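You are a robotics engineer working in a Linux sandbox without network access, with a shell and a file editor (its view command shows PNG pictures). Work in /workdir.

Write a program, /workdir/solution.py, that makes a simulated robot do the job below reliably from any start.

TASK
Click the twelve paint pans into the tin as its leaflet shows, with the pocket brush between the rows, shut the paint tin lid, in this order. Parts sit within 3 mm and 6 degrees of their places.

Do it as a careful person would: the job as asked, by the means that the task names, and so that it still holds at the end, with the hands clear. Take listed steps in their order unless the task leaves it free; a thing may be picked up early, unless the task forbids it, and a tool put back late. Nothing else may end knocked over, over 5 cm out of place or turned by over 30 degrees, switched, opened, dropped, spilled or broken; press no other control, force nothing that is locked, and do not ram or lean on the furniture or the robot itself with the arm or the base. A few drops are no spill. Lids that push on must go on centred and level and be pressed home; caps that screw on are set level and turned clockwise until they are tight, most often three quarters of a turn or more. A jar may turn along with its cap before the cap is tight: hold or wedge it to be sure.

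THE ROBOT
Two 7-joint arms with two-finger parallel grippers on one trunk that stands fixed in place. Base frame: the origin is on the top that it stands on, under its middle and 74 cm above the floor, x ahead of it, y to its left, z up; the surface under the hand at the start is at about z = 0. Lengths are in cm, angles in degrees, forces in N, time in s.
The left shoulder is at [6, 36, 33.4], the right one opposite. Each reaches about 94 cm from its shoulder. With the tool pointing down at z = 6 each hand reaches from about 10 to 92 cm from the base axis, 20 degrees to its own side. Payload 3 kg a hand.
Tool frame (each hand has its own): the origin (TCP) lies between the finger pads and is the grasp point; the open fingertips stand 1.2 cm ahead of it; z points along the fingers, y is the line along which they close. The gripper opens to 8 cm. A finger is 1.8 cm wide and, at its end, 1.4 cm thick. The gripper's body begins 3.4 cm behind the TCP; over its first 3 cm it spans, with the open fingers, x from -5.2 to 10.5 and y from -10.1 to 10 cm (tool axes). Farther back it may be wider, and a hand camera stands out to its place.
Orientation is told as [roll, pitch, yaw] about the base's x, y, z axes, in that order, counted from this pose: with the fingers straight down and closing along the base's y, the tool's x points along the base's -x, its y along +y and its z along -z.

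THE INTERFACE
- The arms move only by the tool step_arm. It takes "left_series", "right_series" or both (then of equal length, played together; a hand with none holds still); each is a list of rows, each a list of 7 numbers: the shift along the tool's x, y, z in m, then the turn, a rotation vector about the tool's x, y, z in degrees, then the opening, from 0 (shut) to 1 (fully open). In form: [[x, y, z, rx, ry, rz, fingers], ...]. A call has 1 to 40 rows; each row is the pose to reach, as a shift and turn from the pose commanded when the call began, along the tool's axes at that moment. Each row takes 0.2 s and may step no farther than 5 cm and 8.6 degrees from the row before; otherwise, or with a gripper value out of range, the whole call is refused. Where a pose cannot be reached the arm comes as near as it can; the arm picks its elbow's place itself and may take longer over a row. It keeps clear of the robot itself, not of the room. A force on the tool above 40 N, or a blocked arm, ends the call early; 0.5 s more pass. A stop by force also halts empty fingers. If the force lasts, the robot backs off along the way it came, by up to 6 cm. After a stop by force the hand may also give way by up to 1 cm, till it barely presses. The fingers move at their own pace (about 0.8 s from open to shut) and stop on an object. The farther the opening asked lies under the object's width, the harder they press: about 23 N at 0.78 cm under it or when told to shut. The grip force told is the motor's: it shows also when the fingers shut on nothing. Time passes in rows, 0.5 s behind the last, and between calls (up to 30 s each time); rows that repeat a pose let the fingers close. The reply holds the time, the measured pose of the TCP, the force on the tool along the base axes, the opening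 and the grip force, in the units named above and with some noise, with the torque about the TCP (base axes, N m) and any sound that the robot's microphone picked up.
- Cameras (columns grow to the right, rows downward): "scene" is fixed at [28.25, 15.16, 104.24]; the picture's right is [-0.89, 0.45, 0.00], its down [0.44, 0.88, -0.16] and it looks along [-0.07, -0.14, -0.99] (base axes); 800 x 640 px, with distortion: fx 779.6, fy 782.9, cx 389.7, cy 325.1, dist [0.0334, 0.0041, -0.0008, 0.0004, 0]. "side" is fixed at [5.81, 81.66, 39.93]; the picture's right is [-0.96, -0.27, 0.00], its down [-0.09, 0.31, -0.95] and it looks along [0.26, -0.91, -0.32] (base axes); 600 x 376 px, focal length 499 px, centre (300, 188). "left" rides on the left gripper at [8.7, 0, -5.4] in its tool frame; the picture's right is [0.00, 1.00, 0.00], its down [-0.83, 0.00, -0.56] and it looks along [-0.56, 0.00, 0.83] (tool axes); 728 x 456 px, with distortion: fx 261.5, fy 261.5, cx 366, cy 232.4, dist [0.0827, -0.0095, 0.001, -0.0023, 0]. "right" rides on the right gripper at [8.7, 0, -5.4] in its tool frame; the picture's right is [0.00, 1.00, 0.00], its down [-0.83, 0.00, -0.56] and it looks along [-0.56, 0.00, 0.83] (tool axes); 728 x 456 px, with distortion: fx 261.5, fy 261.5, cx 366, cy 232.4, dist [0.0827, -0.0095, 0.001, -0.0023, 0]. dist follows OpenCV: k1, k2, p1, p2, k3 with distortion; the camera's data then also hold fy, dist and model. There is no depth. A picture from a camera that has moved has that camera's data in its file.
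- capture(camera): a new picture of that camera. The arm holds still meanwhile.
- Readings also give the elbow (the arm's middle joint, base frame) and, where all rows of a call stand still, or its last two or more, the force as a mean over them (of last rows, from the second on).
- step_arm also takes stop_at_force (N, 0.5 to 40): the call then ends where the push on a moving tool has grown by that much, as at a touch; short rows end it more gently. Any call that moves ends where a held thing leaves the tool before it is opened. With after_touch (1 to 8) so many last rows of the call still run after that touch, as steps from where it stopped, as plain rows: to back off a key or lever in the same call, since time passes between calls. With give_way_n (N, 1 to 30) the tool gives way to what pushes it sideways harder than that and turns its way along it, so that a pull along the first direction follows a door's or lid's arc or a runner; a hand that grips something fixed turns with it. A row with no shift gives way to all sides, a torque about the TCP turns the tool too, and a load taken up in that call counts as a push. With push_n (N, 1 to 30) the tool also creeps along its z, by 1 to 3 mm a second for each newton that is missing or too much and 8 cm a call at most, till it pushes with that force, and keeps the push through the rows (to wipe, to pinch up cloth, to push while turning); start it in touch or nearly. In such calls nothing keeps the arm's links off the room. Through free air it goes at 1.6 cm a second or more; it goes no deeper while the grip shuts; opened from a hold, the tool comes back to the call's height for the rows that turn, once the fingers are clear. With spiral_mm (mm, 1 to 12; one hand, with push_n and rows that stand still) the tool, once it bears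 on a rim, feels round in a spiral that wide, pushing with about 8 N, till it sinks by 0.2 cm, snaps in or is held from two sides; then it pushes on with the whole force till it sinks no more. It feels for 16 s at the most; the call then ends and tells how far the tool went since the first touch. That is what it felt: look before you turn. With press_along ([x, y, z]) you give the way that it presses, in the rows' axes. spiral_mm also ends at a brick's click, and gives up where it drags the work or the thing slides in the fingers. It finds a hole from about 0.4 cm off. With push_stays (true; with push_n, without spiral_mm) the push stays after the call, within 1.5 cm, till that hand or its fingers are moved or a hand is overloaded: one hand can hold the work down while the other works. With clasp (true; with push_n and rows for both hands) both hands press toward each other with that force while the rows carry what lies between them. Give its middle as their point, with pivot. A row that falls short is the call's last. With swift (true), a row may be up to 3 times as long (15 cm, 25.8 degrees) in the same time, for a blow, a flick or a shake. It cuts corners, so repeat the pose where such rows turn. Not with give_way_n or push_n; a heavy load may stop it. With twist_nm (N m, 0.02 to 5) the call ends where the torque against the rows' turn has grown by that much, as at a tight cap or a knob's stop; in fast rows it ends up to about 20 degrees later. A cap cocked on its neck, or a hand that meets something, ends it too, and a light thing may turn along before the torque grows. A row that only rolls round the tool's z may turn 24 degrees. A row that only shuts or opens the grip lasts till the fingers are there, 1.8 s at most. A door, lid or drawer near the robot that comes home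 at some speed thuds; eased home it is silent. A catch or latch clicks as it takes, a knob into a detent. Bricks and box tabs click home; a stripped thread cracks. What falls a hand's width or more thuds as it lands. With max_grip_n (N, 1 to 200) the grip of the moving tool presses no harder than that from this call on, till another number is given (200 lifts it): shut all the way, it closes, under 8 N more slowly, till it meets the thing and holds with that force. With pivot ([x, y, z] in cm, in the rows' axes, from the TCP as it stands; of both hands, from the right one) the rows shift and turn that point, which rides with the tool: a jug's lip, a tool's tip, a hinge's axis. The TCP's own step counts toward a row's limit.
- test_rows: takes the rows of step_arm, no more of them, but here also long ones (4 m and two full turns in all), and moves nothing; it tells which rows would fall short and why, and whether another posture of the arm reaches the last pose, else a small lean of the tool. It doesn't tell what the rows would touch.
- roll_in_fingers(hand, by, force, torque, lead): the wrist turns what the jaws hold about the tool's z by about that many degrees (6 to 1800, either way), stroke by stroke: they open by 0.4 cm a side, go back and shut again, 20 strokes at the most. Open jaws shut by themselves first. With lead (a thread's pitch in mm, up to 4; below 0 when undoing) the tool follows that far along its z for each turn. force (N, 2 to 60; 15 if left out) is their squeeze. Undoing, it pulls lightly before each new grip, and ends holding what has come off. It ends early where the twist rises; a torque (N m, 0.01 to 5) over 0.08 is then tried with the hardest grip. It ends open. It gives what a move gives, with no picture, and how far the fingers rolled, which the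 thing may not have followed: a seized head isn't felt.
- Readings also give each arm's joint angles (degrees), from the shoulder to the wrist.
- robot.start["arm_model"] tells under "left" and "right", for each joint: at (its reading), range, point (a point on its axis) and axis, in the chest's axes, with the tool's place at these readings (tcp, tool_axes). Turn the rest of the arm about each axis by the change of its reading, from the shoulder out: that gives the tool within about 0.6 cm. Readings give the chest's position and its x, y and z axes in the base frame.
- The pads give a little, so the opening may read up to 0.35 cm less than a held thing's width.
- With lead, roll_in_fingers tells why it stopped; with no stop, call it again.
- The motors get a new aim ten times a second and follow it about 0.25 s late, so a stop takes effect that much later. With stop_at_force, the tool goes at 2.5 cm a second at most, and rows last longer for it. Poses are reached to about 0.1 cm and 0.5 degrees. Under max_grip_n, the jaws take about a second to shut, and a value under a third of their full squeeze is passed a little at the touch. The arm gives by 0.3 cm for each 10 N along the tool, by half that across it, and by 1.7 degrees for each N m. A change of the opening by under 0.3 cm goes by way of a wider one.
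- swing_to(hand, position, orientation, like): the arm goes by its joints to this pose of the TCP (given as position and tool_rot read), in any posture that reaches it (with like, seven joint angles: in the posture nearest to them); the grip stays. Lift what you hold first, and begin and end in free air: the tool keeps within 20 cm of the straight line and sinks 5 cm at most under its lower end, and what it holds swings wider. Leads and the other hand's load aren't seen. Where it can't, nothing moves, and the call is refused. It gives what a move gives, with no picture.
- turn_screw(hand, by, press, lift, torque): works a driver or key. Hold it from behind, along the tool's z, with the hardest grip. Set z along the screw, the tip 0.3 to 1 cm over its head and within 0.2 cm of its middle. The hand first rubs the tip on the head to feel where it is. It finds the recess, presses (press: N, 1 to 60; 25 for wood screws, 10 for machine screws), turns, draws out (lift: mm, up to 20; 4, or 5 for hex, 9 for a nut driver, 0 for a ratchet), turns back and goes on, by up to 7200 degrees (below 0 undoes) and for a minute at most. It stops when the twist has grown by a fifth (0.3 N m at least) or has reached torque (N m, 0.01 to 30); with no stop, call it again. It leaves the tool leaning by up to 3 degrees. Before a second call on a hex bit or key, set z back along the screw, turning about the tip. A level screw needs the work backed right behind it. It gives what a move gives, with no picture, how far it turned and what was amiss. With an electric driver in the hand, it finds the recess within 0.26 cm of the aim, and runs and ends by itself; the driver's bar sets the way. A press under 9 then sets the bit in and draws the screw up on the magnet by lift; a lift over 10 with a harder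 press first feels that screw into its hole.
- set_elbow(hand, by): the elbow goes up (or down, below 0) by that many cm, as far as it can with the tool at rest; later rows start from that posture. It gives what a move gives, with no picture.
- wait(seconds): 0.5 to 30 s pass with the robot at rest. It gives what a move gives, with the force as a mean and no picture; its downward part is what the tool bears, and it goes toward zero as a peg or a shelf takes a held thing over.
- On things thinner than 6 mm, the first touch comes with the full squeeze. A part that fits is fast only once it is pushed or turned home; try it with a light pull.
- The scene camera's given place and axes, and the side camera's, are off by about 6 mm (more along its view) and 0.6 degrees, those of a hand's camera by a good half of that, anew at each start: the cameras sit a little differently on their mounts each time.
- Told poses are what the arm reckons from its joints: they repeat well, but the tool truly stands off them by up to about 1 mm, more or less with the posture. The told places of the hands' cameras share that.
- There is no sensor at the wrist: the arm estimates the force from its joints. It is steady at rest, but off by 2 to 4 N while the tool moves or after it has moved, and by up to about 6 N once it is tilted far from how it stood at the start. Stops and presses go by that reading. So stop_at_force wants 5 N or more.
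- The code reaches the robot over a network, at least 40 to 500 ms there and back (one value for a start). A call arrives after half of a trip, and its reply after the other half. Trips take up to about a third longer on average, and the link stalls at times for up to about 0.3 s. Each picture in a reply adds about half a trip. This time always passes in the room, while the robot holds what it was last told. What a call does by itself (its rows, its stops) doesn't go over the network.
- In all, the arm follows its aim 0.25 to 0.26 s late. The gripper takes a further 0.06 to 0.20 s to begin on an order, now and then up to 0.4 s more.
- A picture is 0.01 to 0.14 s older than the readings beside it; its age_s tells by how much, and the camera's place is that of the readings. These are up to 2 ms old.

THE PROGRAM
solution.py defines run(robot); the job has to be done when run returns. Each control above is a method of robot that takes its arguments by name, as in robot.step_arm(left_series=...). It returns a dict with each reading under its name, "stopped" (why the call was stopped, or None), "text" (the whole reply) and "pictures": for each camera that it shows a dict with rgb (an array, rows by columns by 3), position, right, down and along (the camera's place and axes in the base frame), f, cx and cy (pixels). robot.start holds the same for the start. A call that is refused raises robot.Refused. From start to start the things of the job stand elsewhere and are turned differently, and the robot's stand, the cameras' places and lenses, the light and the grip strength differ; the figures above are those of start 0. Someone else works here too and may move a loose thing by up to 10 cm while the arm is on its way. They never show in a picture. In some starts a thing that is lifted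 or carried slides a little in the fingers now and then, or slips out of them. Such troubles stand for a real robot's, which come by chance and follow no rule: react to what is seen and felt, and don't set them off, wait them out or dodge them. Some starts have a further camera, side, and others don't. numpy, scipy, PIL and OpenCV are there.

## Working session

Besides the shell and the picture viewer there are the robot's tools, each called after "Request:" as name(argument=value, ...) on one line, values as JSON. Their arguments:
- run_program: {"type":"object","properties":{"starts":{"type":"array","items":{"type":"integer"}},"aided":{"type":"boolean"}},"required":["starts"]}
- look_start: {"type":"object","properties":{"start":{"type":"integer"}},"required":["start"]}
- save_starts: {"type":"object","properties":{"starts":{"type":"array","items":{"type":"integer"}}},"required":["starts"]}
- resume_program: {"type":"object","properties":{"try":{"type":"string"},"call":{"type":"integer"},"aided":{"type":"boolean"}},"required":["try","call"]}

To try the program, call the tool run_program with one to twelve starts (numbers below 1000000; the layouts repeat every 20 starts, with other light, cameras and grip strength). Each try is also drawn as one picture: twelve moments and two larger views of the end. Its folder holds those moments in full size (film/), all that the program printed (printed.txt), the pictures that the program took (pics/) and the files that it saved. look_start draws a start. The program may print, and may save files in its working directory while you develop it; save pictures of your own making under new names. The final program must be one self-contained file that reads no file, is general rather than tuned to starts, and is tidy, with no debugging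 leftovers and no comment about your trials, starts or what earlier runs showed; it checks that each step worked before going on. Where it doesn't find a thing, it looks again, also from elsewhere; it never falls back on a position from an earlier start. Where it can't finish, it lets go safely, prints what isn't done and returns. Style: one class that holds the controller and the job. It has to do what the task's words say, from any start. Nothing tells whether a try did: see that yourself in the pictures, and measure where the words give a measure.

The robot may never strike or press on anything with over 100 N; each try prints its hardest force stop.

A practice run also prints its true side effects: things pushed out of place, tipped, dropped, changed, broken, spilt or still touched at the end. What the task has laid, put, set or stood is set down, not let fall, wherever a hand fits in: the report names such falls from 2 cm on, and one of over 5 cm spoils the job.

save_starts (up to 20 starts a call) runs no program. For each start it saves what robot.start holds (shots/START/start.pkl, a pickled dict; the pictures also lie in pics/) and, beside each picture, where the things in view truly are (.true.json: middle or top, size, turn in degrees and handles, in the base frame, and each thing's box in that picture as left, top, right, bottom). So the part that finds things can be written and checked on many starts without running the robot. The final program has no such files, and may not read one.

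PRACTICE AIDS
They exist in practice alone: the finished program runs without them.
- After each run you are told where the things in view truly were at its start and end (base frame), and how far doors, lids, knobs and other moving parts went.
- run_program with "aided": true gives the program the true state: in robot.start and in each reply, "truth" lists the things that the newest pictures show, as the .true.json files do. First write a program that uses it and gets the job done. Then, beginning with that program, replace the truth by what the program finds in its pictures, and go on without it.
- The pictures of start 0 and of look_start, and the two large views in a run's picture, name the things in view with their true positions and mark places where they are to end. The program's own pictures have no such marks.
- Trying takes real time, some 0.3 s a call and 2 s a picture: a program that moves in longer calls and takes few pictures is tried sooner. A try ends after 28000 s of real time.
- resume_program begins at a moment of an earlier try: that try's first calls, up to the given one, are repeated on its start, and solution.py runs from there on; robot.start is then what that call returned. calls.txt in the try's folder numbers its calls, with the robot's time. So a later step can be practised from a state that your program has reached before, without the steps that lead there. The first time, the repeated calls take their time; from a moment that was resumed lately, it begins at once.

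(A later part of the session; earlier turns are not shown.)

```bash
cd /workdir; python - <<'E'
import pickle,cv2,numpy as np,glob
L=lambda r:pickle.load(open(f'runs/{r}_start0/shots.pkl','rb'))
a,b,c,d=L('004'),L('007'),L('009'),L('013')
ims=[a[0],a[7],b[2],c[23],d[2],d[5]]
ims=[p['rgb'][:,:,::-1] for p in ims]
cv2.imwrite('/tmp/v/a.png',np.vstack([np.hstack(ims[k:k+2]) for k in (0,2,4)]))
E
```

```text
(no output)
```

View /tmp/v/a.png

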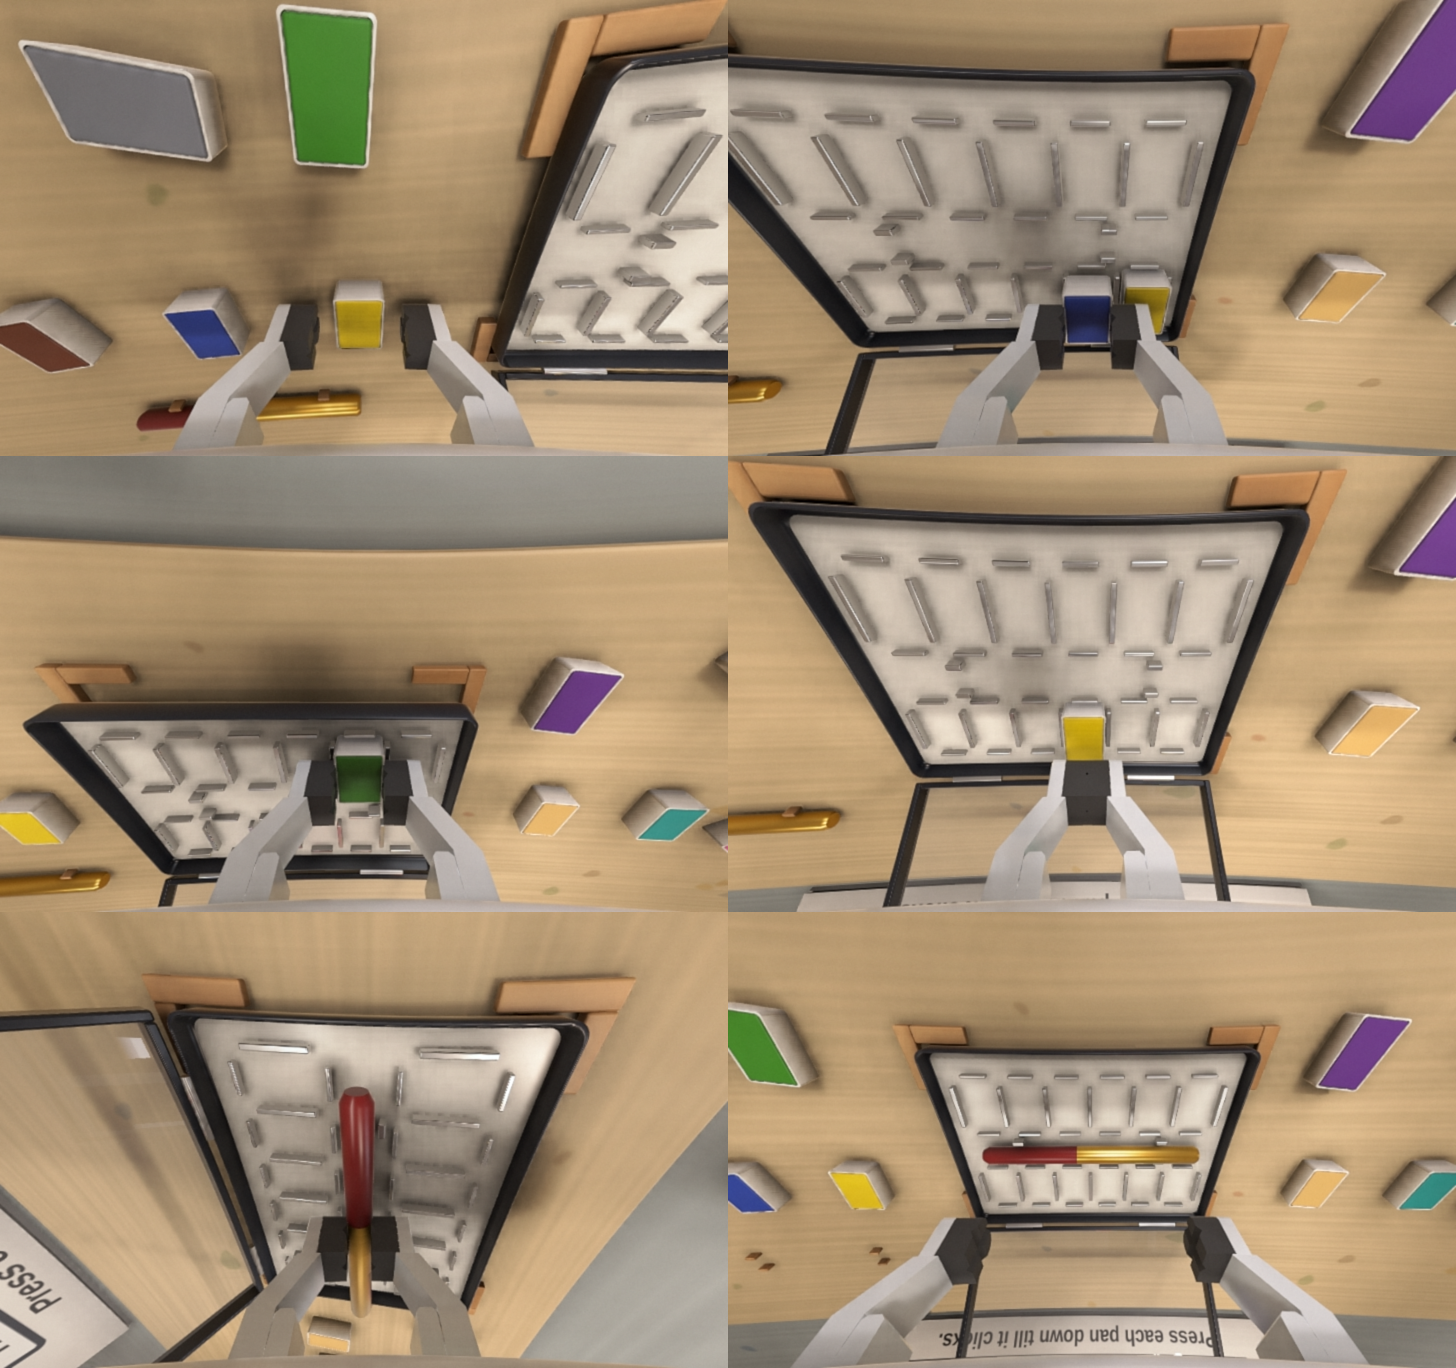

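```bash
cd /workdir; python - <<'E'
import pickle,cv2,numpy as np,sys
sys.path.insert(0,'dev')
S=pickle.load(open(f'runs/014_start3/shots.pkl','rb'))
d={(p['cam'],p['tag']):p for p in S}
p=d['left','c0']
print({k:v for k,v in p.items() if k not in('rgb','read','truth')})
print(p['read']['left_position'],p['read']['left_tool_rot'])
a=p['rgb'][:,:,::-1]
b=pickle.load(open(f'runs/004_start0/shots.pkl','rb'))
z=lambda im,x,y,w,h,s:cv2.resize(im[y:y+h,x:x+w],None,fx=s,fy=s,interpolation=cv2.INTER_CUBIC)
r1=np.hstack([z(a,130,40,120,80,6),z(a,220,230,120,80,6)])
r2=np.hstack([z(b[0]['rgb'][:,:,::-1],300,275,120,80,6),z(b[2]['rgb'][:,:,::-1],300,275,120,80,6)])
cv2.imwrite('/tmp/v/a.png',np.vstack([r1,r2]))
E
```

```text
{'position': array([18.91, -3.54, 13.35]), 'right': array([-7.0e-04,  1.0e+00, -2.8e-03]), 'down': array([0.8279, 0.0022, 0.5609]), 'along': array([ 0.5609, -0.0019, -0.8279]), 'f': 261.5, 'cx': 366.0, 'cy': 232.4, 'fy': 261.5, 'dist': array([ 0.0827, -0.0095,  0.001 , -0.0023,  0.    ]), 'model': 'radial', 'age_s': 0.027, 'cam': 'left', 'tag': 'c0'}
[27.49, -3.49, 7.98] [-0.1, 0.1, 0.1]
```

View /tmp/v/a.png

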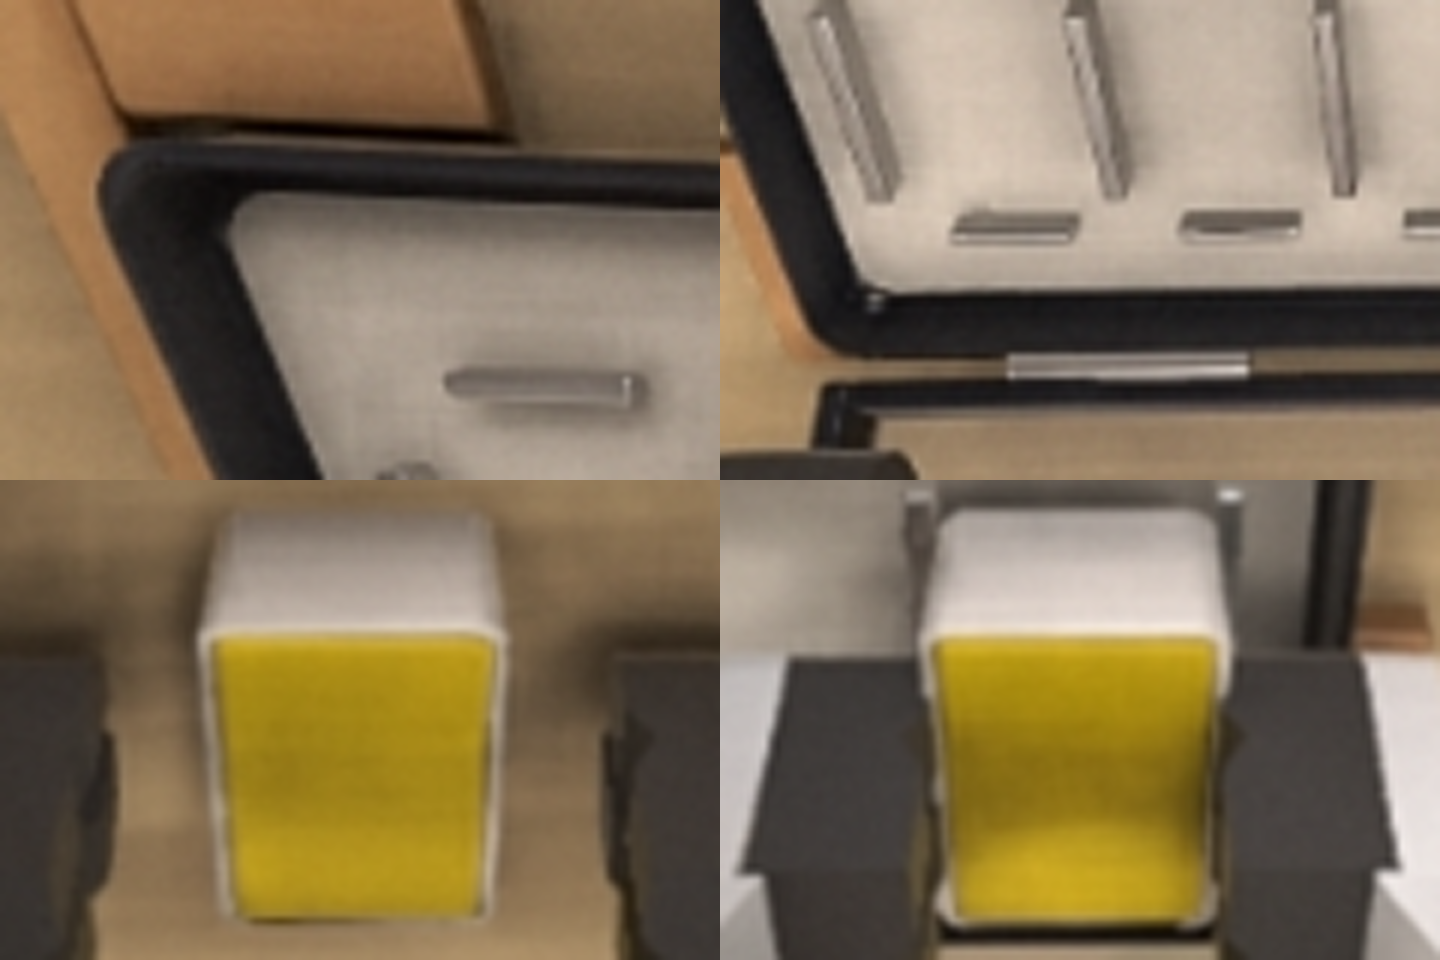

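```bash
cd /workdir; cat > dev/geo.py <<'E'
import numpy as np, cv2, pickle
from types import SimpleNamespace as NS
from scipy.spatial.transform import Rotation as Rot
from scipy.optimize import least_squares
def mkview(p,mount=np.zeros(6)):
    return NS(rgb=p['rgb'].astype(np.float32),pos=np.array(p['position'],float),axes=np.array([p['right'],p['down'],p['along']],float),f=np.array([p['f'],p.get('fy',p['f'])]),c=np.array([p['cx'],p['cy']]),dist=p.get('dist',np.zeros(5)),mount=np.array(mount,float))
def project(v,P,mount=None):
    m=v.mount if mount is None else mount
    Q=((P-v.pos)@v.axes.T-m[:3])@Rot.from_rotvec(m[3:],degrees=True).as_matrix()
    z=np.maximum(Q[...,2],1e-3); x,y=np.clip(Q[...,0]/z,-2,2),np.clip(Q[...,1]/z,-2,2)
    k1,k2,p1,p2,k3=v.dist; r=x*x+y*y; s=1+r*(k1+r*(k2+r*k3))
    return np.stack([x*s+2*p1*x*y+p2*(r+2*x*x),y*s+p1*(r+2*y*y)+2*p2*x*y],-1)*v.f+v.c
def sample(im,uv):
    uv=uv.astype(np.float32); return cv2.remap(im,uv[...,0],uv[...,1],cv2.INTER_CUBIC,borderMode=cv2.BORDER_REPLICATE)
def ring(hx,hy,step,trim):
    P=[];N=[]
    for s in(1,-1):
        for y in np.linspace(-hy+trim,hy-trim,int(2*hy/step)): P.append([s*hx,y,0]);N.append([s,0,0])
        for x in np.linspace(-hx+trim,hx-trim,int(2*hx/step)): P.append([x,s*hy,0]);N.append([0,s,0])
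    return np.array(P,float),np.array(N,float)
def trace(v,im,P,N,reach):
    uv=project(v,P); T=np.cross([0,0,1],N)
    t=project(v,P+.02*T)-uv; t/=np.linalg.norm(t,axis=1,keepdims=True)+1e-9
    n=t[:,::-1]*[1,-1]; n*=np.sign(((project(v,P+.02*N)-uv)*n).sum(1))[:,None]
    s=np.arange(-reach-1,reach+1.01,.25)
    prof=sum(sample(im,(uv+k*t)[:,None]+s[:,None]*n[:,None]) for k in(-1,0,1))/3
    g=(prof[:,4:]-prof[:,:-4]); s=s[2:-2]
    k=np.argmax(g[:,2:-2]*(1-.3*(s[2:-2]/reach)**2),1)+2; i=np.arange(len(k))
    a,b,c=g[i,k-2],g[i,k],g[i,k+2]
    d=s[k]+.5*np.clip((a-c)/(2*np.minimum(a-2*b+c,-1e-6)),-1,1)
    ok=(uv>reach+2).all(1)&(uv<np.array(im.shape[1::-1])-reach-3).all(1)
    return uv+d[:,None]*n,n,b*ok
E
cat > dev/t1.py <<'E'
import sys; sys.path.insert(0,'dev')
from geo import *
from scipy.sparse import lil_matrix
data=[]
for s in (3,16,9,2):
    S=pickle.load(open(f'runs/014_start{s}/shots.pkl','rb'))
    for h in('left','right'):
        vs=[p for p in S if p['cam']==h and p['tag'] in('top','surv','c0','c90','c180')]
        t=[t for t in vs[0]['truth'] if t['name']=='paint tin'][0]['centre']
        data.append((s,h,np.array([t[0],t[1],0]),[mkview(p) for p in vs]))
P0,N0=ring(5.5,7.4,.3,1.0)
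def model(g,v,c):
    # g: inner hx,hy,zfloor,zrim_in, outer hx,hy,zrim_out
    ax=np.abs(N0)
    Pi=P0+N0*(ax@[g[0]-5.5,g[1]-7.4,0])[:,None]+c
    Po=P0+N0*(ax@[g[4]-5.5,g[5]-7.4,0])[:,None]+c
    fi=((v.pos-(P0+c))*N0).sum(1)<0; fo=((v.pos-(P0+c+.2*N0))*N0).sum(1)<0
    Pi[:,2]+=np.where(fi,g[2],g[3]); Po[:,2]+=g[6]
    return np.vstack([Pi,Po[fo]]),np.vstack([-N0,N0[fo]])
g=np.array([5.5,7.4,1.2,1.9,5.7,7.6,1.9,0])
M=np.zeros((8,6)); D=np.zeros((8,5,3))
for it,reach in enumerate((12,8,5,3,2,2)):
    obs=[[ (lambda PN: trace(v,v.rgb[...,2].copy(),*PN,reach))(model(g,v,c+D[i,j])) for j,v in enumerate(vs)] for i,(s,h,c,vs) in enumerate(data)]
    def res1(i,g,m,d):
        s,h,c,vs=data[i]; out=[]
        for j,v in enumerate(vs):
            P,N=model(g,v,c+d[j]); uv,n,b=obs[i][j]
            if len(P)!=len(uv): P,N=model(g,v,c+D[i,j])
            out.append((((project(v,P,m)-uv)*n).sum(1)+g[7])*(b>12))
        return out
    for i in range(8):
        sd=.001 if it<2 else .05
        f=lambda q:np.concatenate(res1(i,g,q[:6],q[6:].reshape(5,3))+[q[6:]/sd*.5])
        q=least_squares(f,np.r_[M[i],D[i].ravel()],loss='cauchy',f_scale=reach/5,diff_step=None).x
        M[i]=q[:6];D[i]=q[6:].reshape(5,3)
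        for v in data[i][3]: v.mount=M[i].copy()
    if it>=3:
        free=[0,1,2,3,4,6,7]
        def f(q):
            gg=g.copy(); gg[free]=q[:7]; gg[6]=1.9; o=[]
            for i in range(8):
                w=q[7+21*i:28+21*i]; o+=res1(i,gg,w[:6],w[6:].reshape(5,3))+[w[6:]/.05*.5]
            return np.concatenate(o)
        q0=np.r_[g[free],np.concatenate([np.r_[M[i],D[i].ravel()] for i in range(8)])]
        q=least_squares(f,q0,loss='cauchy',f_scale=reach/5,max_nfev=6).x
        g[free]=q[:7]; g[6]=1.9
        for i in range(8):
            w=q[7+21*i:28+21*i]; M[i]=w[:6];D[i]=w[6:].reshape(5,3)
            for v in data[i][3]: v.mount=M[i].copy()
    print(it,g.round(3),flush=True)
np.set_printoptions(precision=2,suppress=True,linewidth=170)
for i in range(8):
    r=res1(i,g,M[i],D[i]); print(data[i][:2],M[i],'med',np.array([np.median(np.abs(x[x!=0])) for x in r]),'D',D[i].ravel())
pickle.dump({d[:2]:m for d,m in zip(data,M)},open('/tmp/mounts.pkl','wb'))
E
time python dev/t1.py
```

```text
0 [5.5 7.4 1.2 1.9 5.7 7.6 1.9 0. ]
1 [5.5 7.4 1.2 1.9 5.7 7.6 1.9 0. ]
2 [5.5 7.4 1.2 1.9 5.7 7.6 1.9 0. ]
3 [ 5.437  7.335  1.239  1.317  5.696  7.6    1.9   -0.182]
4 [ 5.421  7.314  1.244  1.454  5.699  7.6    1.9   -0.311]
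5 [ 5.42   7.313  1.244  1.456  5.699  7.6    1.9   -0.316]
(3, 'left') [ 0.19  0.27  0.11 -0.26  0.33  0.27] med [0.16 0.15 0.11 0.15 0.11] D [ 0.   -0.05 -0.   -0.   -0.   -0.01  0.01 -0.09  0.01  0.06  0.    0.01  0.12 -0.07 -0.01]
(3, 'right') [-0.17  0.03  0.58 -0.11 -0.26 -0.15] med [0.19 0.14 0.1  0.13 0.08] D [-0.    0.   -0.   -0.04 -0.05  0.04  0.02  0.02  0.01 -0.01  0.01 -0.01 -0.    0.01 -0.01]
(16, 'left') [ 0.51  0.16  0.55  0.11 -0.15 -0.03] med [0.3  0.19 0.26 0.18 0.26] D [ 0.04 -0.02  0.05  0.02 -0.   -0.03 -0.02 -0.01  0.01  0.15  0.09 -0.01  0.23 -0.08 -0.02]
(16, 'right') [-0.15  0.23 -0.3  -0.29 -0.16 -0.25] med [0.16 0.1  0.11 0.12 0.1 ] D [ 0.06  0.01 -0.01  0.01 -0.02 -0.    0.    0.02  0.03  0.03 -0.02  0.    0.07 -0.01 -0.03]
(9, 'left') [ 0.19 -0.3   0.45 -0.11  0.43 -0.12] med [0.09 0.08 0.11 0.1  0.14] D [ 0.02 -0.01 -0.   -0.    0.01 -0.03 -0.01  0.02  0.   -0.01  0.01 -0.    0.    0.01  0.02]
(9, 'right') [-0.42 -0.01  0.02  0.19  0.06  0.08] med [0.15 0.1  0.09 0.13 0.13] D [-0.   -0.   -0.03  0.01 -0.06 -0.   -0.   -0.01  0.02 -0.04 -0.03  0.   -0.01 -0.07 -0.  ]
(2, 'left') [-0.   -0.4   0.44  0.02 -0.28 -0.04] med [0.17 0.08 0.15 0.11 0.13] D [-0.01 -0.01 -0.02 -0.01  0.01  0.   -0.01 -0.01  0.01 -0.01 -0.02 -0.   -0.01 -0.03  0.01]
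(2, 'right') [ 0.15 -0.15 -0.26 -0.08 -0.18  0.02] med [0.13 0.14 0.13 0.21 0.13] D [-0.04  0.01 -0.02 -0.   -0.03 -0.01 -0.01  0.03  0.01 -0.01  0.07  0.   -0.01  0.06  0.03]
real	0m28.503s
user	0m35.700s
sys	0m0.690s
```

```bash
cd /workdir; cat > dev/t1.py <<'E'
import sys; sys.path.insert(0,'dev')
from geo import *
from scipy.sparse import lil_matrix
data=[]
for s in (3,16,9,2):
    S=pickle.load(open(f'runs/014_start{s}/shots.pkl','rb'))
    for h in('left','right'):
        vs=[p for p in S if p['cam']==h and p['tag'] in('top','surv','c0','c90','c180')]
        t=[t for t in vs[0]['truth'] if t['name']=='paint tin'][0]['centre']
        data.append((s,h,np.array([t[0],t[1],0]),[mkview(p) for p in vs]))
P0,N0=ring(5.7,7.6,.3,1.2); Z=np.array([0,0,1.])
def cands(g):
    # g: floor inset, floor z, rim inset, outer inset, bias
    return np.stack([np.vstack([P0-g[0]*N0+g[1]*Z,P0-g[3]*N0+.8*Z]),np.vstack([P0-g[2]*N0+1.9*Z,P0-g[3]*N0+1.9*Z])]),np.vstack([-N0,N0])
def choose(g,v,c):
    C,N=cands(g); d=C+c-v.pos
    return np.argmax((d*N).sum(-1)/-d[...,2],0)
def model(g,k,c):
    C,N=cands(g); return C[k,np.arange(len(k))]+c,N
g=np.array([.28,1.24,.2,0,-.3])
M0=pickle.load(open('/tmp/mounts.pkl','rb'))
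M=np.array([M0[d[:2]] for d in data]); D=np.zeros((8,5,3))
for i in range(8):
    for v in data[i][3]: v.mount=M[i].copy()
for it,reach in enumerate((5,3,2,2)):
    K=[[choose(g,v,c) for v in vs] for s,h,c,vs in data]
    obs=[[trace(v,v.rgb[...,2].copy(),*model(g,K[i][j],c+D[i,j]),reach) for j,v in enumerate(vs)] for i,(s,h,c,vs) in enumerate(data)]
    def res1(i,g,m,d):
        s,h,c,vs=data[i]; out=[]
        for j,v in enumerate(vs):
            P,N=model(g,K[i][j],c+d[j]); uv,n,b=obs[i][j]
            use=(b>12)&((np.arange(len(b))<len(P0))|(K[i][j]==1))
            out.append((((project(v,P,m)-uv)*n).sum(1)+g[4])*use)
        return out
    def f(q):
        o=[]
        for i in range(8):
            w=q[5+21*i:26+21*i]; o+=res1(i,q[:5],w[:6],w[6:].reshape(5,3))+[w[6:]/.05*.3]
        return np.concatenate(o)
    q0=np.r_[g,np.concatenate([np.r_[M[i],D[i].ravel()] for i in range(8)])]
    n=len(f(q0))//8; sp=lil_matrix((8*n,len(q0))); sp[:,:5]=1
    for i in range(8): sp[i*n:(i+1)*n,5+21*i:26+21*i]=1
    from scipy.optimize._numdiff import approx_derivative,group_columns
    grp=group_columns(sp); q=q0.copy()
    for _ in range(8):
        r=f(q); J=approx_derivative(f,q,method='2-point',abs_step=1e-4,sparsity=(sp,grp)).toarray(); w=1/(1+(r/(reach/6))**2)
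        q-=np.linalg.solve(J.T@(J*w[:,None])+1e-6*np.eye(len(q)),J.T@(w*r))
    g=q[:5]
    for i in range(8):
        w=q[5+21*i:26+21*i]; M[i]=w[:6];D[i]=w[6:].reshape(5,3)
        for v in data[i][3]: v.mount=M[i].copy()
    print(it,g.round(3),flush=True)
np.set_printoptions(precision=2,suppress=True,linewidth=190)
for i in range(8):
    r=res1(i,g,M[i],D[i]); print(data[i][:2],M[i],'med',np.array([np.median(np.abs(x[x!=0])) for x in r]),'D',D[i].ravel())
pickle.dump({d[:2]:m for d,m in zip(data,M)},open('/tmp/mounts2.pkl','wb'))
E
time python dev/t1.py
```

```text
0 [ 0.287  1.24   0.109  0.003 -0.34 ]
1 [ 0.287  1.24   0.113 -0.    -0.365]
2 [ 0.288  1.239  0.115 -0.002 -0.375]
3 [ 2.880e-01  1.239e+00  1.160e-01 -1.000e-03 -3.750e-01]
(3, 'left') [ 0.22  0.26  0.11 -0.3   0.31  0.26] med [0.16 0.14 0.1  0.13 0.12] D [ 0.   -0.03 -0.    0.   -0.   -0.01  0.02 -0.06  0.01  0.09  0.    0.01  0.11 -0.09 -0.01]
(3, 'right') [-0.18  0.02  0.58 -0.15 -0.22 -0.14] med [0.19 0.12 0.1  0.12 0.09] D [-0.    0.01 -0.   -0.04 -0.02  0.05  0.02  0.02  0.01 -0.01  0.01 -0.01 -0.01  0.01 -0.02]
(16, 'left') [ 0.52  0.16  0.56  0.11 -0.17 -0.04] med [0.3  0.2  0.27 0.19 0.28] D [ 0.04 -0.02  0.05  0.03 -0.02 -0.03 -0.   -0.01  0.01  0.15  0.08 -0.01  0.22 -0.08 -0.03]
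(16, 'right') [-0.16  0.21 -0.3  -0.35 -0.14 -0.24] med [0.15 0.11 0.12 0.11 0.1 ] D [ 0.06  0.01 -0.01  0.01 -0.    0.01  0.01  0.02  0.02  0.04 -0.02  0.    0.06 -0.01 -0.04]
(9, 'left') [ 0.21 -0.32  0.45 -0.16  0.39 -0.14] med [0.09 0.08 0.12 0.09 0.13] D [ 0.02 -0.01  0.   -0.01 -0.01 -0.02 -0.    0.03 -0.   -0.    0.02  0.   -0.    0.    0.01]
(9, 'right') [-0.43 -0.04  0.02  0.13  0.07  0.08] med [0.14 0.11 0.09 0.14 0.11] D [-0.   -0.01 -0.03  0.01 -0.04  0.01  0.   -0.02  0.01 -0.04 -0.03  0.01 -0.01 -0.07 -0.01]
(2, 'left') [ 0.02 -0.43  0.44 -0.04 -0.33 -0.06] med [0.15 0.09 0.13 0.1  0.12] D [-0.01 -0.01 -0.02 -0.02 -0.02  0.01 -0.   -0.    0.    0.   -0.01  0.   -0.01 -0.04  0.01]
(2, 'right') [ 0.13 -0.19 -0.26 -0.16 -0.15  0.03] med [0.14 0.13 0.13 0.18 0.13] D [-0.04  0.   -0.02 -0.01  0.    0.   -0.01  0.02  0.   -0.01  0.05  0.01 -0.01  0.06  0.02]
real	0m5.489s
user	0m8.980s
sys	0m0.279s
```

```bash
cd /workdir; cat >> dev/geo.py <<'E'
def eye(v): return v.pos+v.mount[:3]@v.axes
def land(v,uv,z):
    K=np.array([[v.f[0],0,v.c[0]],[0,v.f[1],v.c[1]],[0,0,1]])
    xy=cv2.undistortPointsIter(np.asarray(uv,float).reshape(-1,1,2),K,v.dist,None,None,(3,30,1e-4))[:,0]
    rays=np.c_[xy,np.ones(len(xy))]@Rot.from_rotvec(v.mount[3:],degrees=True).as_matrix().T@v.axes
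    e=eye(v); return e+rays*((z-e[2])/np.minimum(rays[:,2],-1e-3))[:,None]
def zones(v,levels=(2.5,4,6.5,10),least=40):
    sm=cv2.GaussianBlur(v.rgb,(0,0),.8)
    slope=np.sqrt((cv2.Sobel(sm,-1,1,0)**2+cv2.Sobel(sm,-1,0,1)**2).sum(-1))/8
    for lv in levels:
        n,lab,st,_=cv2.connectedComponentsWithStats((slope<lv).astype(np.uint8),connectivity=4)
        for i in np.flatnonzero(st[:,4]>=least):
            if i==0: continue
            x,y,w,h=st[i,:4]; m=np.pad(lab[y:y+h,x:x+w]==i,3).astype(np.uint8)
            c=max(cv2.findContours(cv2.dilate(m,cv2.getStructuringElement(2,(5,5))),0,1)[0],key=len)[:,0]+[x-3,y-3]
            yield c,np.median(v.rgb[y:y+h,x:x+w][m[3:-3,3:-3]>0],0),lv
def oblong(P):
    xy=P[:,:2].astype(np.float32); (x,y),(a,b),t=cv2.minAreaRect(xy)
    if a<b: a,b,t=b,a,t+90
    return x,y,(t+90)%180-90,a,b,cv2.contourArea(xy)/max(a*b,1e-6)
E
cat > dev/t2.py <<'E'
import sys,time; sys.path.insert(0,'dev')
from geo import *
M=pickle.load(open('/tmp/mounts2.pkl','rb'))
ims=[]
for s in (3,16,9,2):
    S=pickle.load(open(f'runs/014_start{s}/shots.pkl','rb'))
    T={}
    for p in S:
        for t in p['truth']: T[t['name']]=t
    pans={k.split()[0]:t for k,t in T.items() if k.endswith('paint pan')}
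    for p in S:
        if p['tag'] not in('top','surv','c0','c180'): continue
        v=mkview(p,M[s,p['cam']]); t0=time.time()
        C=[]
        for c,col,lv in zones(v):
            o=oblong(land(v,c,1.9))
            if 2.2<o[3]<3.5 and 1.2<o[4]<2.3 and o[5]>.75: C.append((o,col,lv,c))
        miss=[];hit=set()
        for k,t in pans.items():
            uv=project(v,np.r_[t['centre'][:2],1.9])
            js=[j for j,c in enumerate(C) if np.hypot(*(np.array(c[0][:2])-t['centre'][:2]))<.5]; hit|=set(js)
            if not js and 25<uv[0]<700 and 25<uv[1]<430: miss.append((k,uv.astype(int).tolist()))
        print(s,p['cam'],p['tag'],len(hit),'false',len(C)-len(hit),'miss',miss,round(time.time()-t0,2))
        im=p['rgb'][:,:,::-1].copy()
        for j,c in enumerate(C): cv2.polylines(im,[c[3].astype(np.int32)],True,(0,255,0) if j in hit else (255,0,255))
        if s==16 and p['cam']=='left': ims.append(im)
cv2.imwrite('/tmp/v/a.png',np.vstack([np.hstack(ims[k:k+2]) for k in (0,2)]))
E
python dev/t2.py
```

```text
3 left top 43 false 4 miss [] 0.11
3 left surv 24 false 6 miss [] 0.11
3 left c0 8 false 3 miss [] 0.1
3 left c180 24 false 6 miss [] 0.11
3 right top 43 false 3 miss [] 0.11
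3 right surv 23 false 5 miss [] 0.11
3 right c0 8 false 2 miss [] 0.12
3 right c180 23 false 4 miss [] 0.12
16 left top 43 false 8 miss [] 0.1
16 left surv 24 false 7 miss [] 0.09
16 left c0 7 false 0 miss [] 0.09
16 left c180 24 false 3 miss [] 0.11
16 right top 48 false 15 miss [] 0.13
16 right surv 23 false 9 miss [] 0.11
16 right c0 8 false 0 miss [] 0.1
16 right c180 24 false 4 miss [] 0.1
9 left top 43 false 8 miss [] 0.1
9 left surv 24 false 10 miss [] 0.1
9 left c0 8 false 0 miss [] 0.1
9 left c180 24 false 2 miss [] 0.11
9 right top 48 false 5 miss [] 0.12
9 right surv 23 false 8 miss [] 0.11
9 right c0 8 false 1 miss [] 0.1
9 right c180 24 false 3 miss [] 0.12
2 left top 47 false 4 miss [] 0.11
2 left surv 24 false 3 miss [] 0.11
2 left c0 8 false 1 miss [] 0.1
2 left c180 24 false 3 miss [] 0.1
2 right top 48 false 11 miss [] 0.11
2 right surv 24 false 8 miss [] 0.1
2 right c0 12 false 3 miss [] 0.11
2 right c180 24 false 5 miss [] 0.11
```

View /tmp/v/a.png

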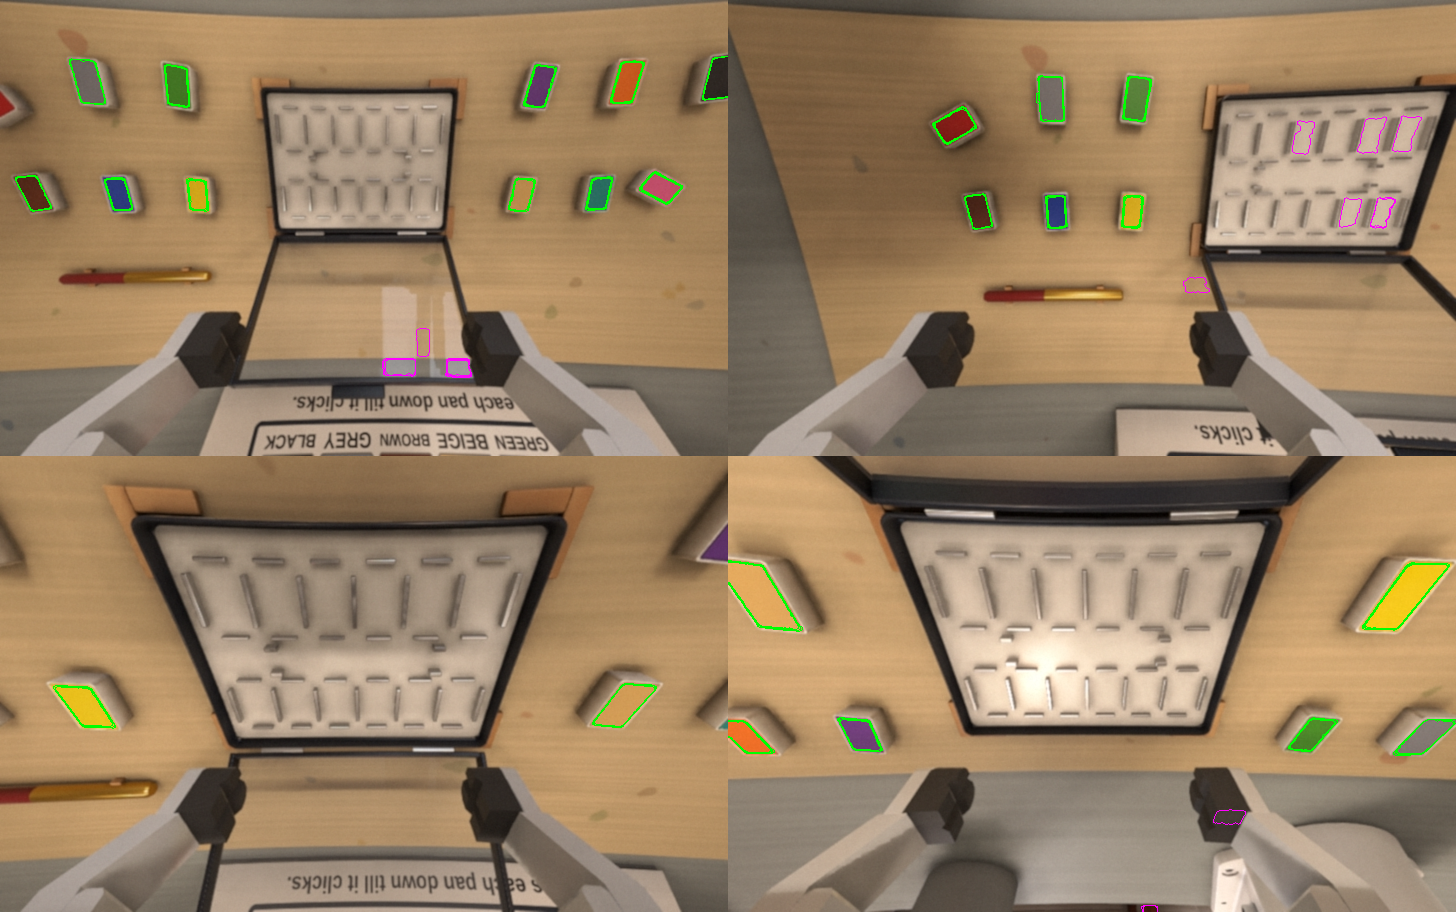

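```bash
cd /workdir; cat > dev/t3.py <<'E'
import sys,time,json,glob; sys.path.insert(0,'dev')
from geo import *
names='yellow orange red pink purple blue teal green beige brown grey black'.split()
rows=[];lay=[]
for d in sorted(glob.glob('shots/*/'),key=lambda d:int(d.split('/')[1])):
    st=pickle.load(open(d+'start.pkl','rb')); T={}
    for f in glob.glob(d+'pics/*.true.json'):
        for t in json.load(open(f))['things']: T[t['name']]=t
    pv=T['paint tin lid']['pivot']; lay.append((d.split('/')[1],round(pv[0]-5.8,1),pv[1],T['pocket brush']['centre'][:2] if 'pocket brush' in T else None,T.get('pocket brush',{}).get('yaw')))
    for cam,p in st['pictures'].items():
        if cam=='side': continue
        v=mkview(p); Z=[]
        for c,col,lv in zones(v,least=12):
            o=oblong(land(v,c,1.9))
            if 2.<o[3]<3.8 and 1.1<o[4]<2.6 and o[5]>.7: Z.append((o,col))
        for i,k in enumerate(names):
            t=T.get(k+' paint pan')
            if not t: continue
            z=[z for z in Z if np.hypot(*(np.array(z[0][:2])-t['centre'][:2]))<1.2]
            if not z: continue
            o,col=z[0]
            a=np.linspace(0,6.28,40)[:,None]; r=np.array([3,3.5,4.])
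            P=np.stack([o[0]+r*np.cos(a),o[1]+r*np.sin(a),.8+0*a*r],-1)
            wood=np.median(sample(v.rgb,project(v,P)).reshape(-1,3),0)
            rows.append((int(d.split('/')[1]),cam,i,col,wood))
pickle.dump(rows,open('/tmp/cols.pkl','wb'))
print(lay); print(len(rows))
np.set_printoptions(precision=2,suppress=True,linewidth=190)
for i,k in enumerate(names):
    R=np.array([r[3]/r[4] for r in rows if r[2]==i]); C=np.array([r[3] for r in rows if r[2]==i])
    print(k,len(R),np.median(C,0),np.median(R,0),R.min(0),R.max(0))
W=np.array([r[4] for r in rows]); print(np.median(W,0),W.min(0),W.max(0))
E
python dev/t3.py
```

```text
[('0', 25.5, 1.5, [35.5, -18.5], -90.0), ('1', 30.5, -3.5, [40.5, -23.5], -90.0), ('2', 30.5, -3.5, [42.0, -25.1], -22.0), ('3', 25.5, -3.5, [35.5, -23.5], -90.0), ('4', 30.5, -3.5, [40.5, -23.5], -90.0), ('5', 25.5, -3.5, [35.5, -23.5], -90.0), ('6', 30.5, 1.5, [40.5, -18.5], -90.0), ('7', 30.5, -3.5, [40.5, -23.5], -90.0), ('8', 30.5, -8.5, [40.5, -28.5], -90.0), ('9', 25.5, 1.5, [35.5, -18.5], -90.0), ('10', 30.5, -3.5, [40.5, -23.5], -90.0), ('11', 30.5, -3.5, [40.5, -23.5], -90.0), ('12', 30.5, -3.5, [40.5, -23.5], -90.0), ('13', 25.5, -3.5, [35.5, -23.5], -90.0), ('14', 30.5, -3.5, [40.5, -23.5], -90.0), ('15', 30.5, -3.5, [40.5, -23.5], -90.0), ('16', 30.5, -13.5, [40.5, -33.5], -90.0), ('17', 30.5, -3.5, [40.5, -23.5], -90.0), ('18', 25.5, 1.5, [35.5, -18.5], -90.0), ('19', 30.5, -3.5, [40.5, -23.5], -90.0)]
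187
yellow 17 [238. 197.  52.] [1.2  1.22 0.45] [1.1  1.21 0.31] [1.24 1.25 0.59]
orange 14 [218.  108.   46.5] [1.21 0.72 0.43] [1.15 0.7  0.35] [1.26 0.74 0.47]
red 14 [192.5  53.   46.5] [1.01 0.35 0.41] [0.99 0.29 0.35] [1.03 0.39 0.47]
pink 16 [204.5  88.5 116. ] [1.2  0.64 1.21] [0.98 0.62 0.98] [1.22 1.01 1.27]
purple 15 [119.  69. 131.] [0.59 0.43 1.1 ] [0.56 0.39 1.08] [0.62 0.47 1.13]
blue 17 [ 68.5  78.  145. ] [0.37 0.51 1.31] [0.3  0.45 1.29] [0.41 0.55 1.33]
teal 15 [ 55. 130. 122.] [0.32 0.89 1.11] [0.27 0.86 1.08] [0.35 0.9  1.14]
green 15 [ 83. 136.  55.] [0.44 0.86 0.48] [0.4  0.84 0.41] [0.46 0.88 0.52]
beige 17 [215. 165. 100.] [1.1  1.04 0.85] [1.02 1.01 0.82] [1.12 1.05 1.01]
brown 17 [113.  63.  46.] [0.6  0.41 0.42] [0.58 0.38 0.36] [0.64 0.48 0.5 ]
grey 16 [132.5 124.  120.5] [0.69 0.8  1.07] [0.67 0.77 0.97] [0.99 0.98 1.1 ]
black 14 [52.  47.  41.5] [0.32 0.35 0.44] [0.29 0.31 0.4 ] [0.35 0.39 0.5 ]
[188.26 150.26 110.08] [144.99 119.89  83.75] [235.69 200.07 154.81]
```

```bash
cd /workdir; python - <<'E'
import pickle,numpy as np
st=pickle.load(open('shots/0/start.pkl','rb'))
print([k for k in st])
m=st['arm_model']['right']
for k,v in m.items():
    if isinstance(v,list) and isinstance(v[0],dict):
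        for j in v: print(j)
    else: print(k,v)
for s in range(20):
    st=pickle.load(open(f'shots/{s}/start.pkl','rb'))
    m=st['arm_model']['right']
    print(s,st['left_position'],st['right_position'],st['left_tool_rot'],st['chest position'],m['joints'][0]['point'] if 'joints' in m else '')
for s in (3,16):
  S=pickle.load(open(f'runs/014_start{s}/shots.pkl','rb'))
  for p in S[2:]:
    h=p['cam']; r=p['read']; print(h,p['tag'],r[h+'_position'],r[h+'_tool_rot'],r[h+'_joint angles'],r[h+'_elbow'])
E
```

```text
['stopped', 'text', 't', 'left_position', 'left_tool_rot', 'left_force', 'left_wrist_torque', 'left_grip_width', 'left_gripper_force', 'left_joint angles', 'left_elbow', 'right_position', 'right_tool_rot', 'right_force', 'right_wrist_torque', 'right_grip_width', 'right_gripper_force', 'right_joint angles', 'right_elbow', 'chest position', 'chest axes', 'pictures', 'arm_model']
at [11.25, -14.78, 7.87, 136.91, 2.37, 57.75, 17.61]
range [[-164.0, 164.0], [-99.0, 99.0], [-164.0, 164.0], [6.0, 174.0], [-164.0, 164.0], [-33.0, 179.0], [-209.0, 119.0]]
point [[6.0, -36.0, 0.0], [6.0, -36.0, 0.0], [-1.91, -37.57, 30.56], [5.62, -34.92, 32.64], [40.67, -23.45, 19.13], [40.67, -23.45, 19.13], [49.06, -20.78, 8.43]]
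axis [[0.0, 0.0, 1.0], [-0.1952, 0.9808, 0.0], [-0.2502, -0.0498, 0.9669], [-0.3232, 0.9457, -0.0349], [0.8062, 0.2558, -0.5335], [-0.3024, 0.9532, 0.0], [0.0001, 0.0, -1.0]]
slides [False, False, False, False, False, False, False]
tcp [49.06, -20.78, -1.57]
tool_axes [[-1.0, 0.0001, -0.0001], [0.0001, 1.0, 0.0], [0.0001, 0.0, -1.0]]
0 [59.23, 19.57, 36.89] [49.05, -20.78, 31.83] [0.0, 0.0, 0.0] [-0.01, 0.01, 33.4] 
1 [64.06, 7.63, 26.47] [54.59, -41.44, 28.23] [0.0, -0.1, 0.0] [0.02, 0.0, 33.4] 
2 [61.28, 16.53, 32.09] [48.66, -39.77, 32.39] [0.0, 0.0, 0.1] [-0.01, -0.0, 33.39] 
3 [56.06, 11.88, 26.17] [45.37, -34.65, 27.58] [0.0, -0.1, 0.0] [0.0, -0.02, 33.42] 
4 [65.31, 19.7, 35.37] [57.23, -35.16, 33.85] [0.0, 0.0, -0.1] [0.01, 0.0, 33.39] 
5 [39.88, 9.75, 36.82] [43.43, -35.42, 30.76] [0.0, -0.1, 0.0] [0.01, -0.01, 33.39] 
6 [56.22, 16.4, 26.73] [62.72, -25.19, 28.03] [0.0, 0.0, 0.0] [-0.0, 0.0, 33.4] 
7 [57.12, 11.89, 28.63] [50.28, -29.62, 32.74] [0.0, 0.0, 0.0] [-0.0, -0.0, 33.4] 
8 [60.8, -1.24, 29.58] [49.39, -44.09, 28.96] [0.0, 0.0, 0.1] [-0.0, -0.02, 33.4] 
9 [57.01, 23.3, 29.79] [51.27, -26.98, 34.8] [0.0, 0.1, 0.0] [-0.01, 0.01, 33.4] 
10 [55.87, 14.12, 34.46] [48.44, -36.81, 33.38] [0.0, 0.0, 0.0] [-0.01, 0.0, 33.4] 
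11 [51.77, 14.11, 32.82] [48.05, -38.51, 29.31] [0.0, 0.0, 0.0] [-0.01, -0.01, 33.41] 
12 [56.58, 5.85, 33.71] [47.88, -36.84, 35.88] [0.0, 0.0, -0.1] [0.02, 0.01, 33.39] 
13 [54.84, 11.23, 26.75] [56.49, -33.51, 30.57] [0.0, -0.1, 0.0] [-0.01, -0.01, 33.41] 
14 [58.1, 15.21, 32.04] [49.28, -33.51, 34.39] [-0.1, 0.1, 0.1] [-0.02, 0.0, 33.39] 
15 [59.15, 7.53, 26.02] [46.69, -33.88, 32.01] [0.0, 0.0, 0.1] [-0.0, 0.01, 33.4] 
16 [55.66, -6.4, 27.35] [41.22, -42.43, 27.96] [-0.1, -0.1, 0.1] [-0.01, 0.01, 33.39] 
17 [55.36, 8.71, 30.93] [58.21, -34.07, 33.64] [0.0, 0.0, 0.1] [-0.01, -0.01, 33.4] 
18 [49.1, 21.88, 33.04] [59.06, -34.97, 35.81] [0.1, -0.1, -0.1] [0.01, -0.01, 33.41] 
19 [55.59, 6.37, 30.41] [43.32, -35.4, 30.81] [0.0, 0.0, 0.0] [0.0, 0.0, 33.41] 
left leaf [38.0, -3.5, 27.03] [-0.2, -34.9, 0.1] [6.2, -11.6, 48.5, 143.5, -41.9, 30.0, 89.9] [4.4, 29.99, 65.49]
left top [31.49, -3.52, 17.04] [0.1, 19.9, 0.0] [13.6, 9.8, 39.0, 133.9, 12.2, 51.4, 44.1] [16.1, 28.2, 63.5]
left surv [30.54, -20.49, 14.97] [0.0, 20.0, -0.1] [31.6, 34.6, 34.3, 104.6, -1.2, 55.4, 63.3] [23.59, 19.71, 55.61]
left c0 [27.49, -3.49, 7.98] [-0.1, 0.1, 0.1] [31.6, 15.8, 26.4, 146.0, -19.6, 20.8, 75.6] [17.48, 24.61, 61.8]
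left c90 [23.54, -5.52, 8.97] [-0.1, -0.1, -90.0] [18.6, 17.9, 43.6, 145.3, -30.3, 24.6, -1.2] [18.8, 25.7, 61.6]
left c180 [23.56, -3.51, 9.03] [0.2, 0.0, -179.9] [-2.4, 24.5, 60.7, 146.8, -47.7, 29.0, -80.1] [23.0, 29.49, 60.48]
right leaf [38.04, -3.45, 27.03] [-0.2, -35.1, 0.1] [-2.5, -28.8, 54.6, 156.5, -13.2, 19.2, 64.6] [-4.69, -28.79, 63.4]
right top [31.55, -3.51, 17.01] [-0.1, 20.2, 0.1] [13.8, 0.3, 33.1, 143.3, 18.3, 52.0, 33.6] [11.82, -29.91, 64.98]
right surv [30.55, 13.54, 14.97] [-0.2, 20.1, 0.0] [27.1, 24.6, 33.6, 118.6, 4.9, 51.3, 56.0] [21.2, -23.1, 59.29]
right c0 [27.54, -3.5, 8.01] [-0.1, -0.1, -0.1] [23.6, 8.8, 29.1, 157.1, -16.4, 15.8, 68.5] [15.39, -27.49, 63.49]
right c90 [23.58, -1.46, 9.03] [-0.1, 0.1, 89.8] [10.0, 8.4, 48.3, 157.6, -20.9, 18.0, -11.8] [14.8, -28.2, 63.9]
right c180 [23.55, -3.49, 8.97] [-0.1, 0.0, 179.9] [-13.1, 11.1, 66.8, 159.8, -33.5, 18.6, -94.5] [16.69, -30.71, 63.81]
left leaf [38.0, -13.6, 27.03] [0.1, -35.0, 0.0] [32.4, 7.7, 31.2, 124.3, -53.3, 45.3, 100.6] [13.21, 26.4, 63.81]
left top [36.51, -13.46, 16.97] [0.0, 20.0, 0.0] [20.8, 28.3, 36.1, 110.5, 0.1, 57.7, 55.2] [23.68, 24.0, 58.09]
left surv [35.47, -30.47, 14.95] [0.0, 20.0, 0.0] [42.4, 54.5, 30.4, 68.5, -7.0, 70.8, 66.1] [25.21, 12.8, 45.91]
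left c0 [32.47, -13.44, 8.04] [0.0, 0.1, -0.1] [36.7, 28.7, 23.9, 123.8, -21.8, 31.4, 76.7] [21.5, 20.31, 57.47]
left c90 [28.48, -15.48, 8.94] [-0.1, -0.2, -90.2] [24.1, 33.4, 41.2, 122.6, -36.8, 36.8, 1.0] [24.4, 21.79, 56.4]
left c180 [28.53, -13.53, 9.03] [0.1, 0.1, -180.0] [8.8, 40.2, 55.5, 124.7, -52.0, 42.5, -80.1] [28.69, 25.59, 54.5]
right leaf [38.0, -13.45, 27.0] [0.0, -35.1, -0.3] [4.0, -39.6, 43.6, 170.4, 5.5, 14.7, 41.6] [-9.88, -31.41, 61.58]
right top [36.58, -13.51, 17.0] [-0.1, 20.1, -0.1] [8.4, -3.7, 24.1, 147.3, 14.8, 54.3, 21.7] [10.91, -31.91, 65.4]
right surv [35.51, 3.54, 14.99] [-0.2, 20.1, -0.1] [19.1, 15.8, 30.2, 128.8, 9.1, 51.3, 42.7] [19.21, -26.99, 61.89]
right c0 [32.57, -13.55, 8.05] [-0.1, -0.1, -0.1] [10.4, 3.3, 27.8, 164.9, -7.9, 12.2, 45.9] [14.29, -30.59, 64.5]
right c90 [28.57, -11.49, 8.97] [0.0, 0.1, 90.2] [18.7, -1.2, 29.4, 167.7, 2.1, 13.4, -44.2] [10.89, -30.1, 65.09]
right c180 [28.51, -13.5, 9.06] [-0.2, 0.0, -179.9] [25.2, -3.3, 21.6, 170.4, 6.1, 12.6, -139.3] [10.01, -30.82, 65.39]
```

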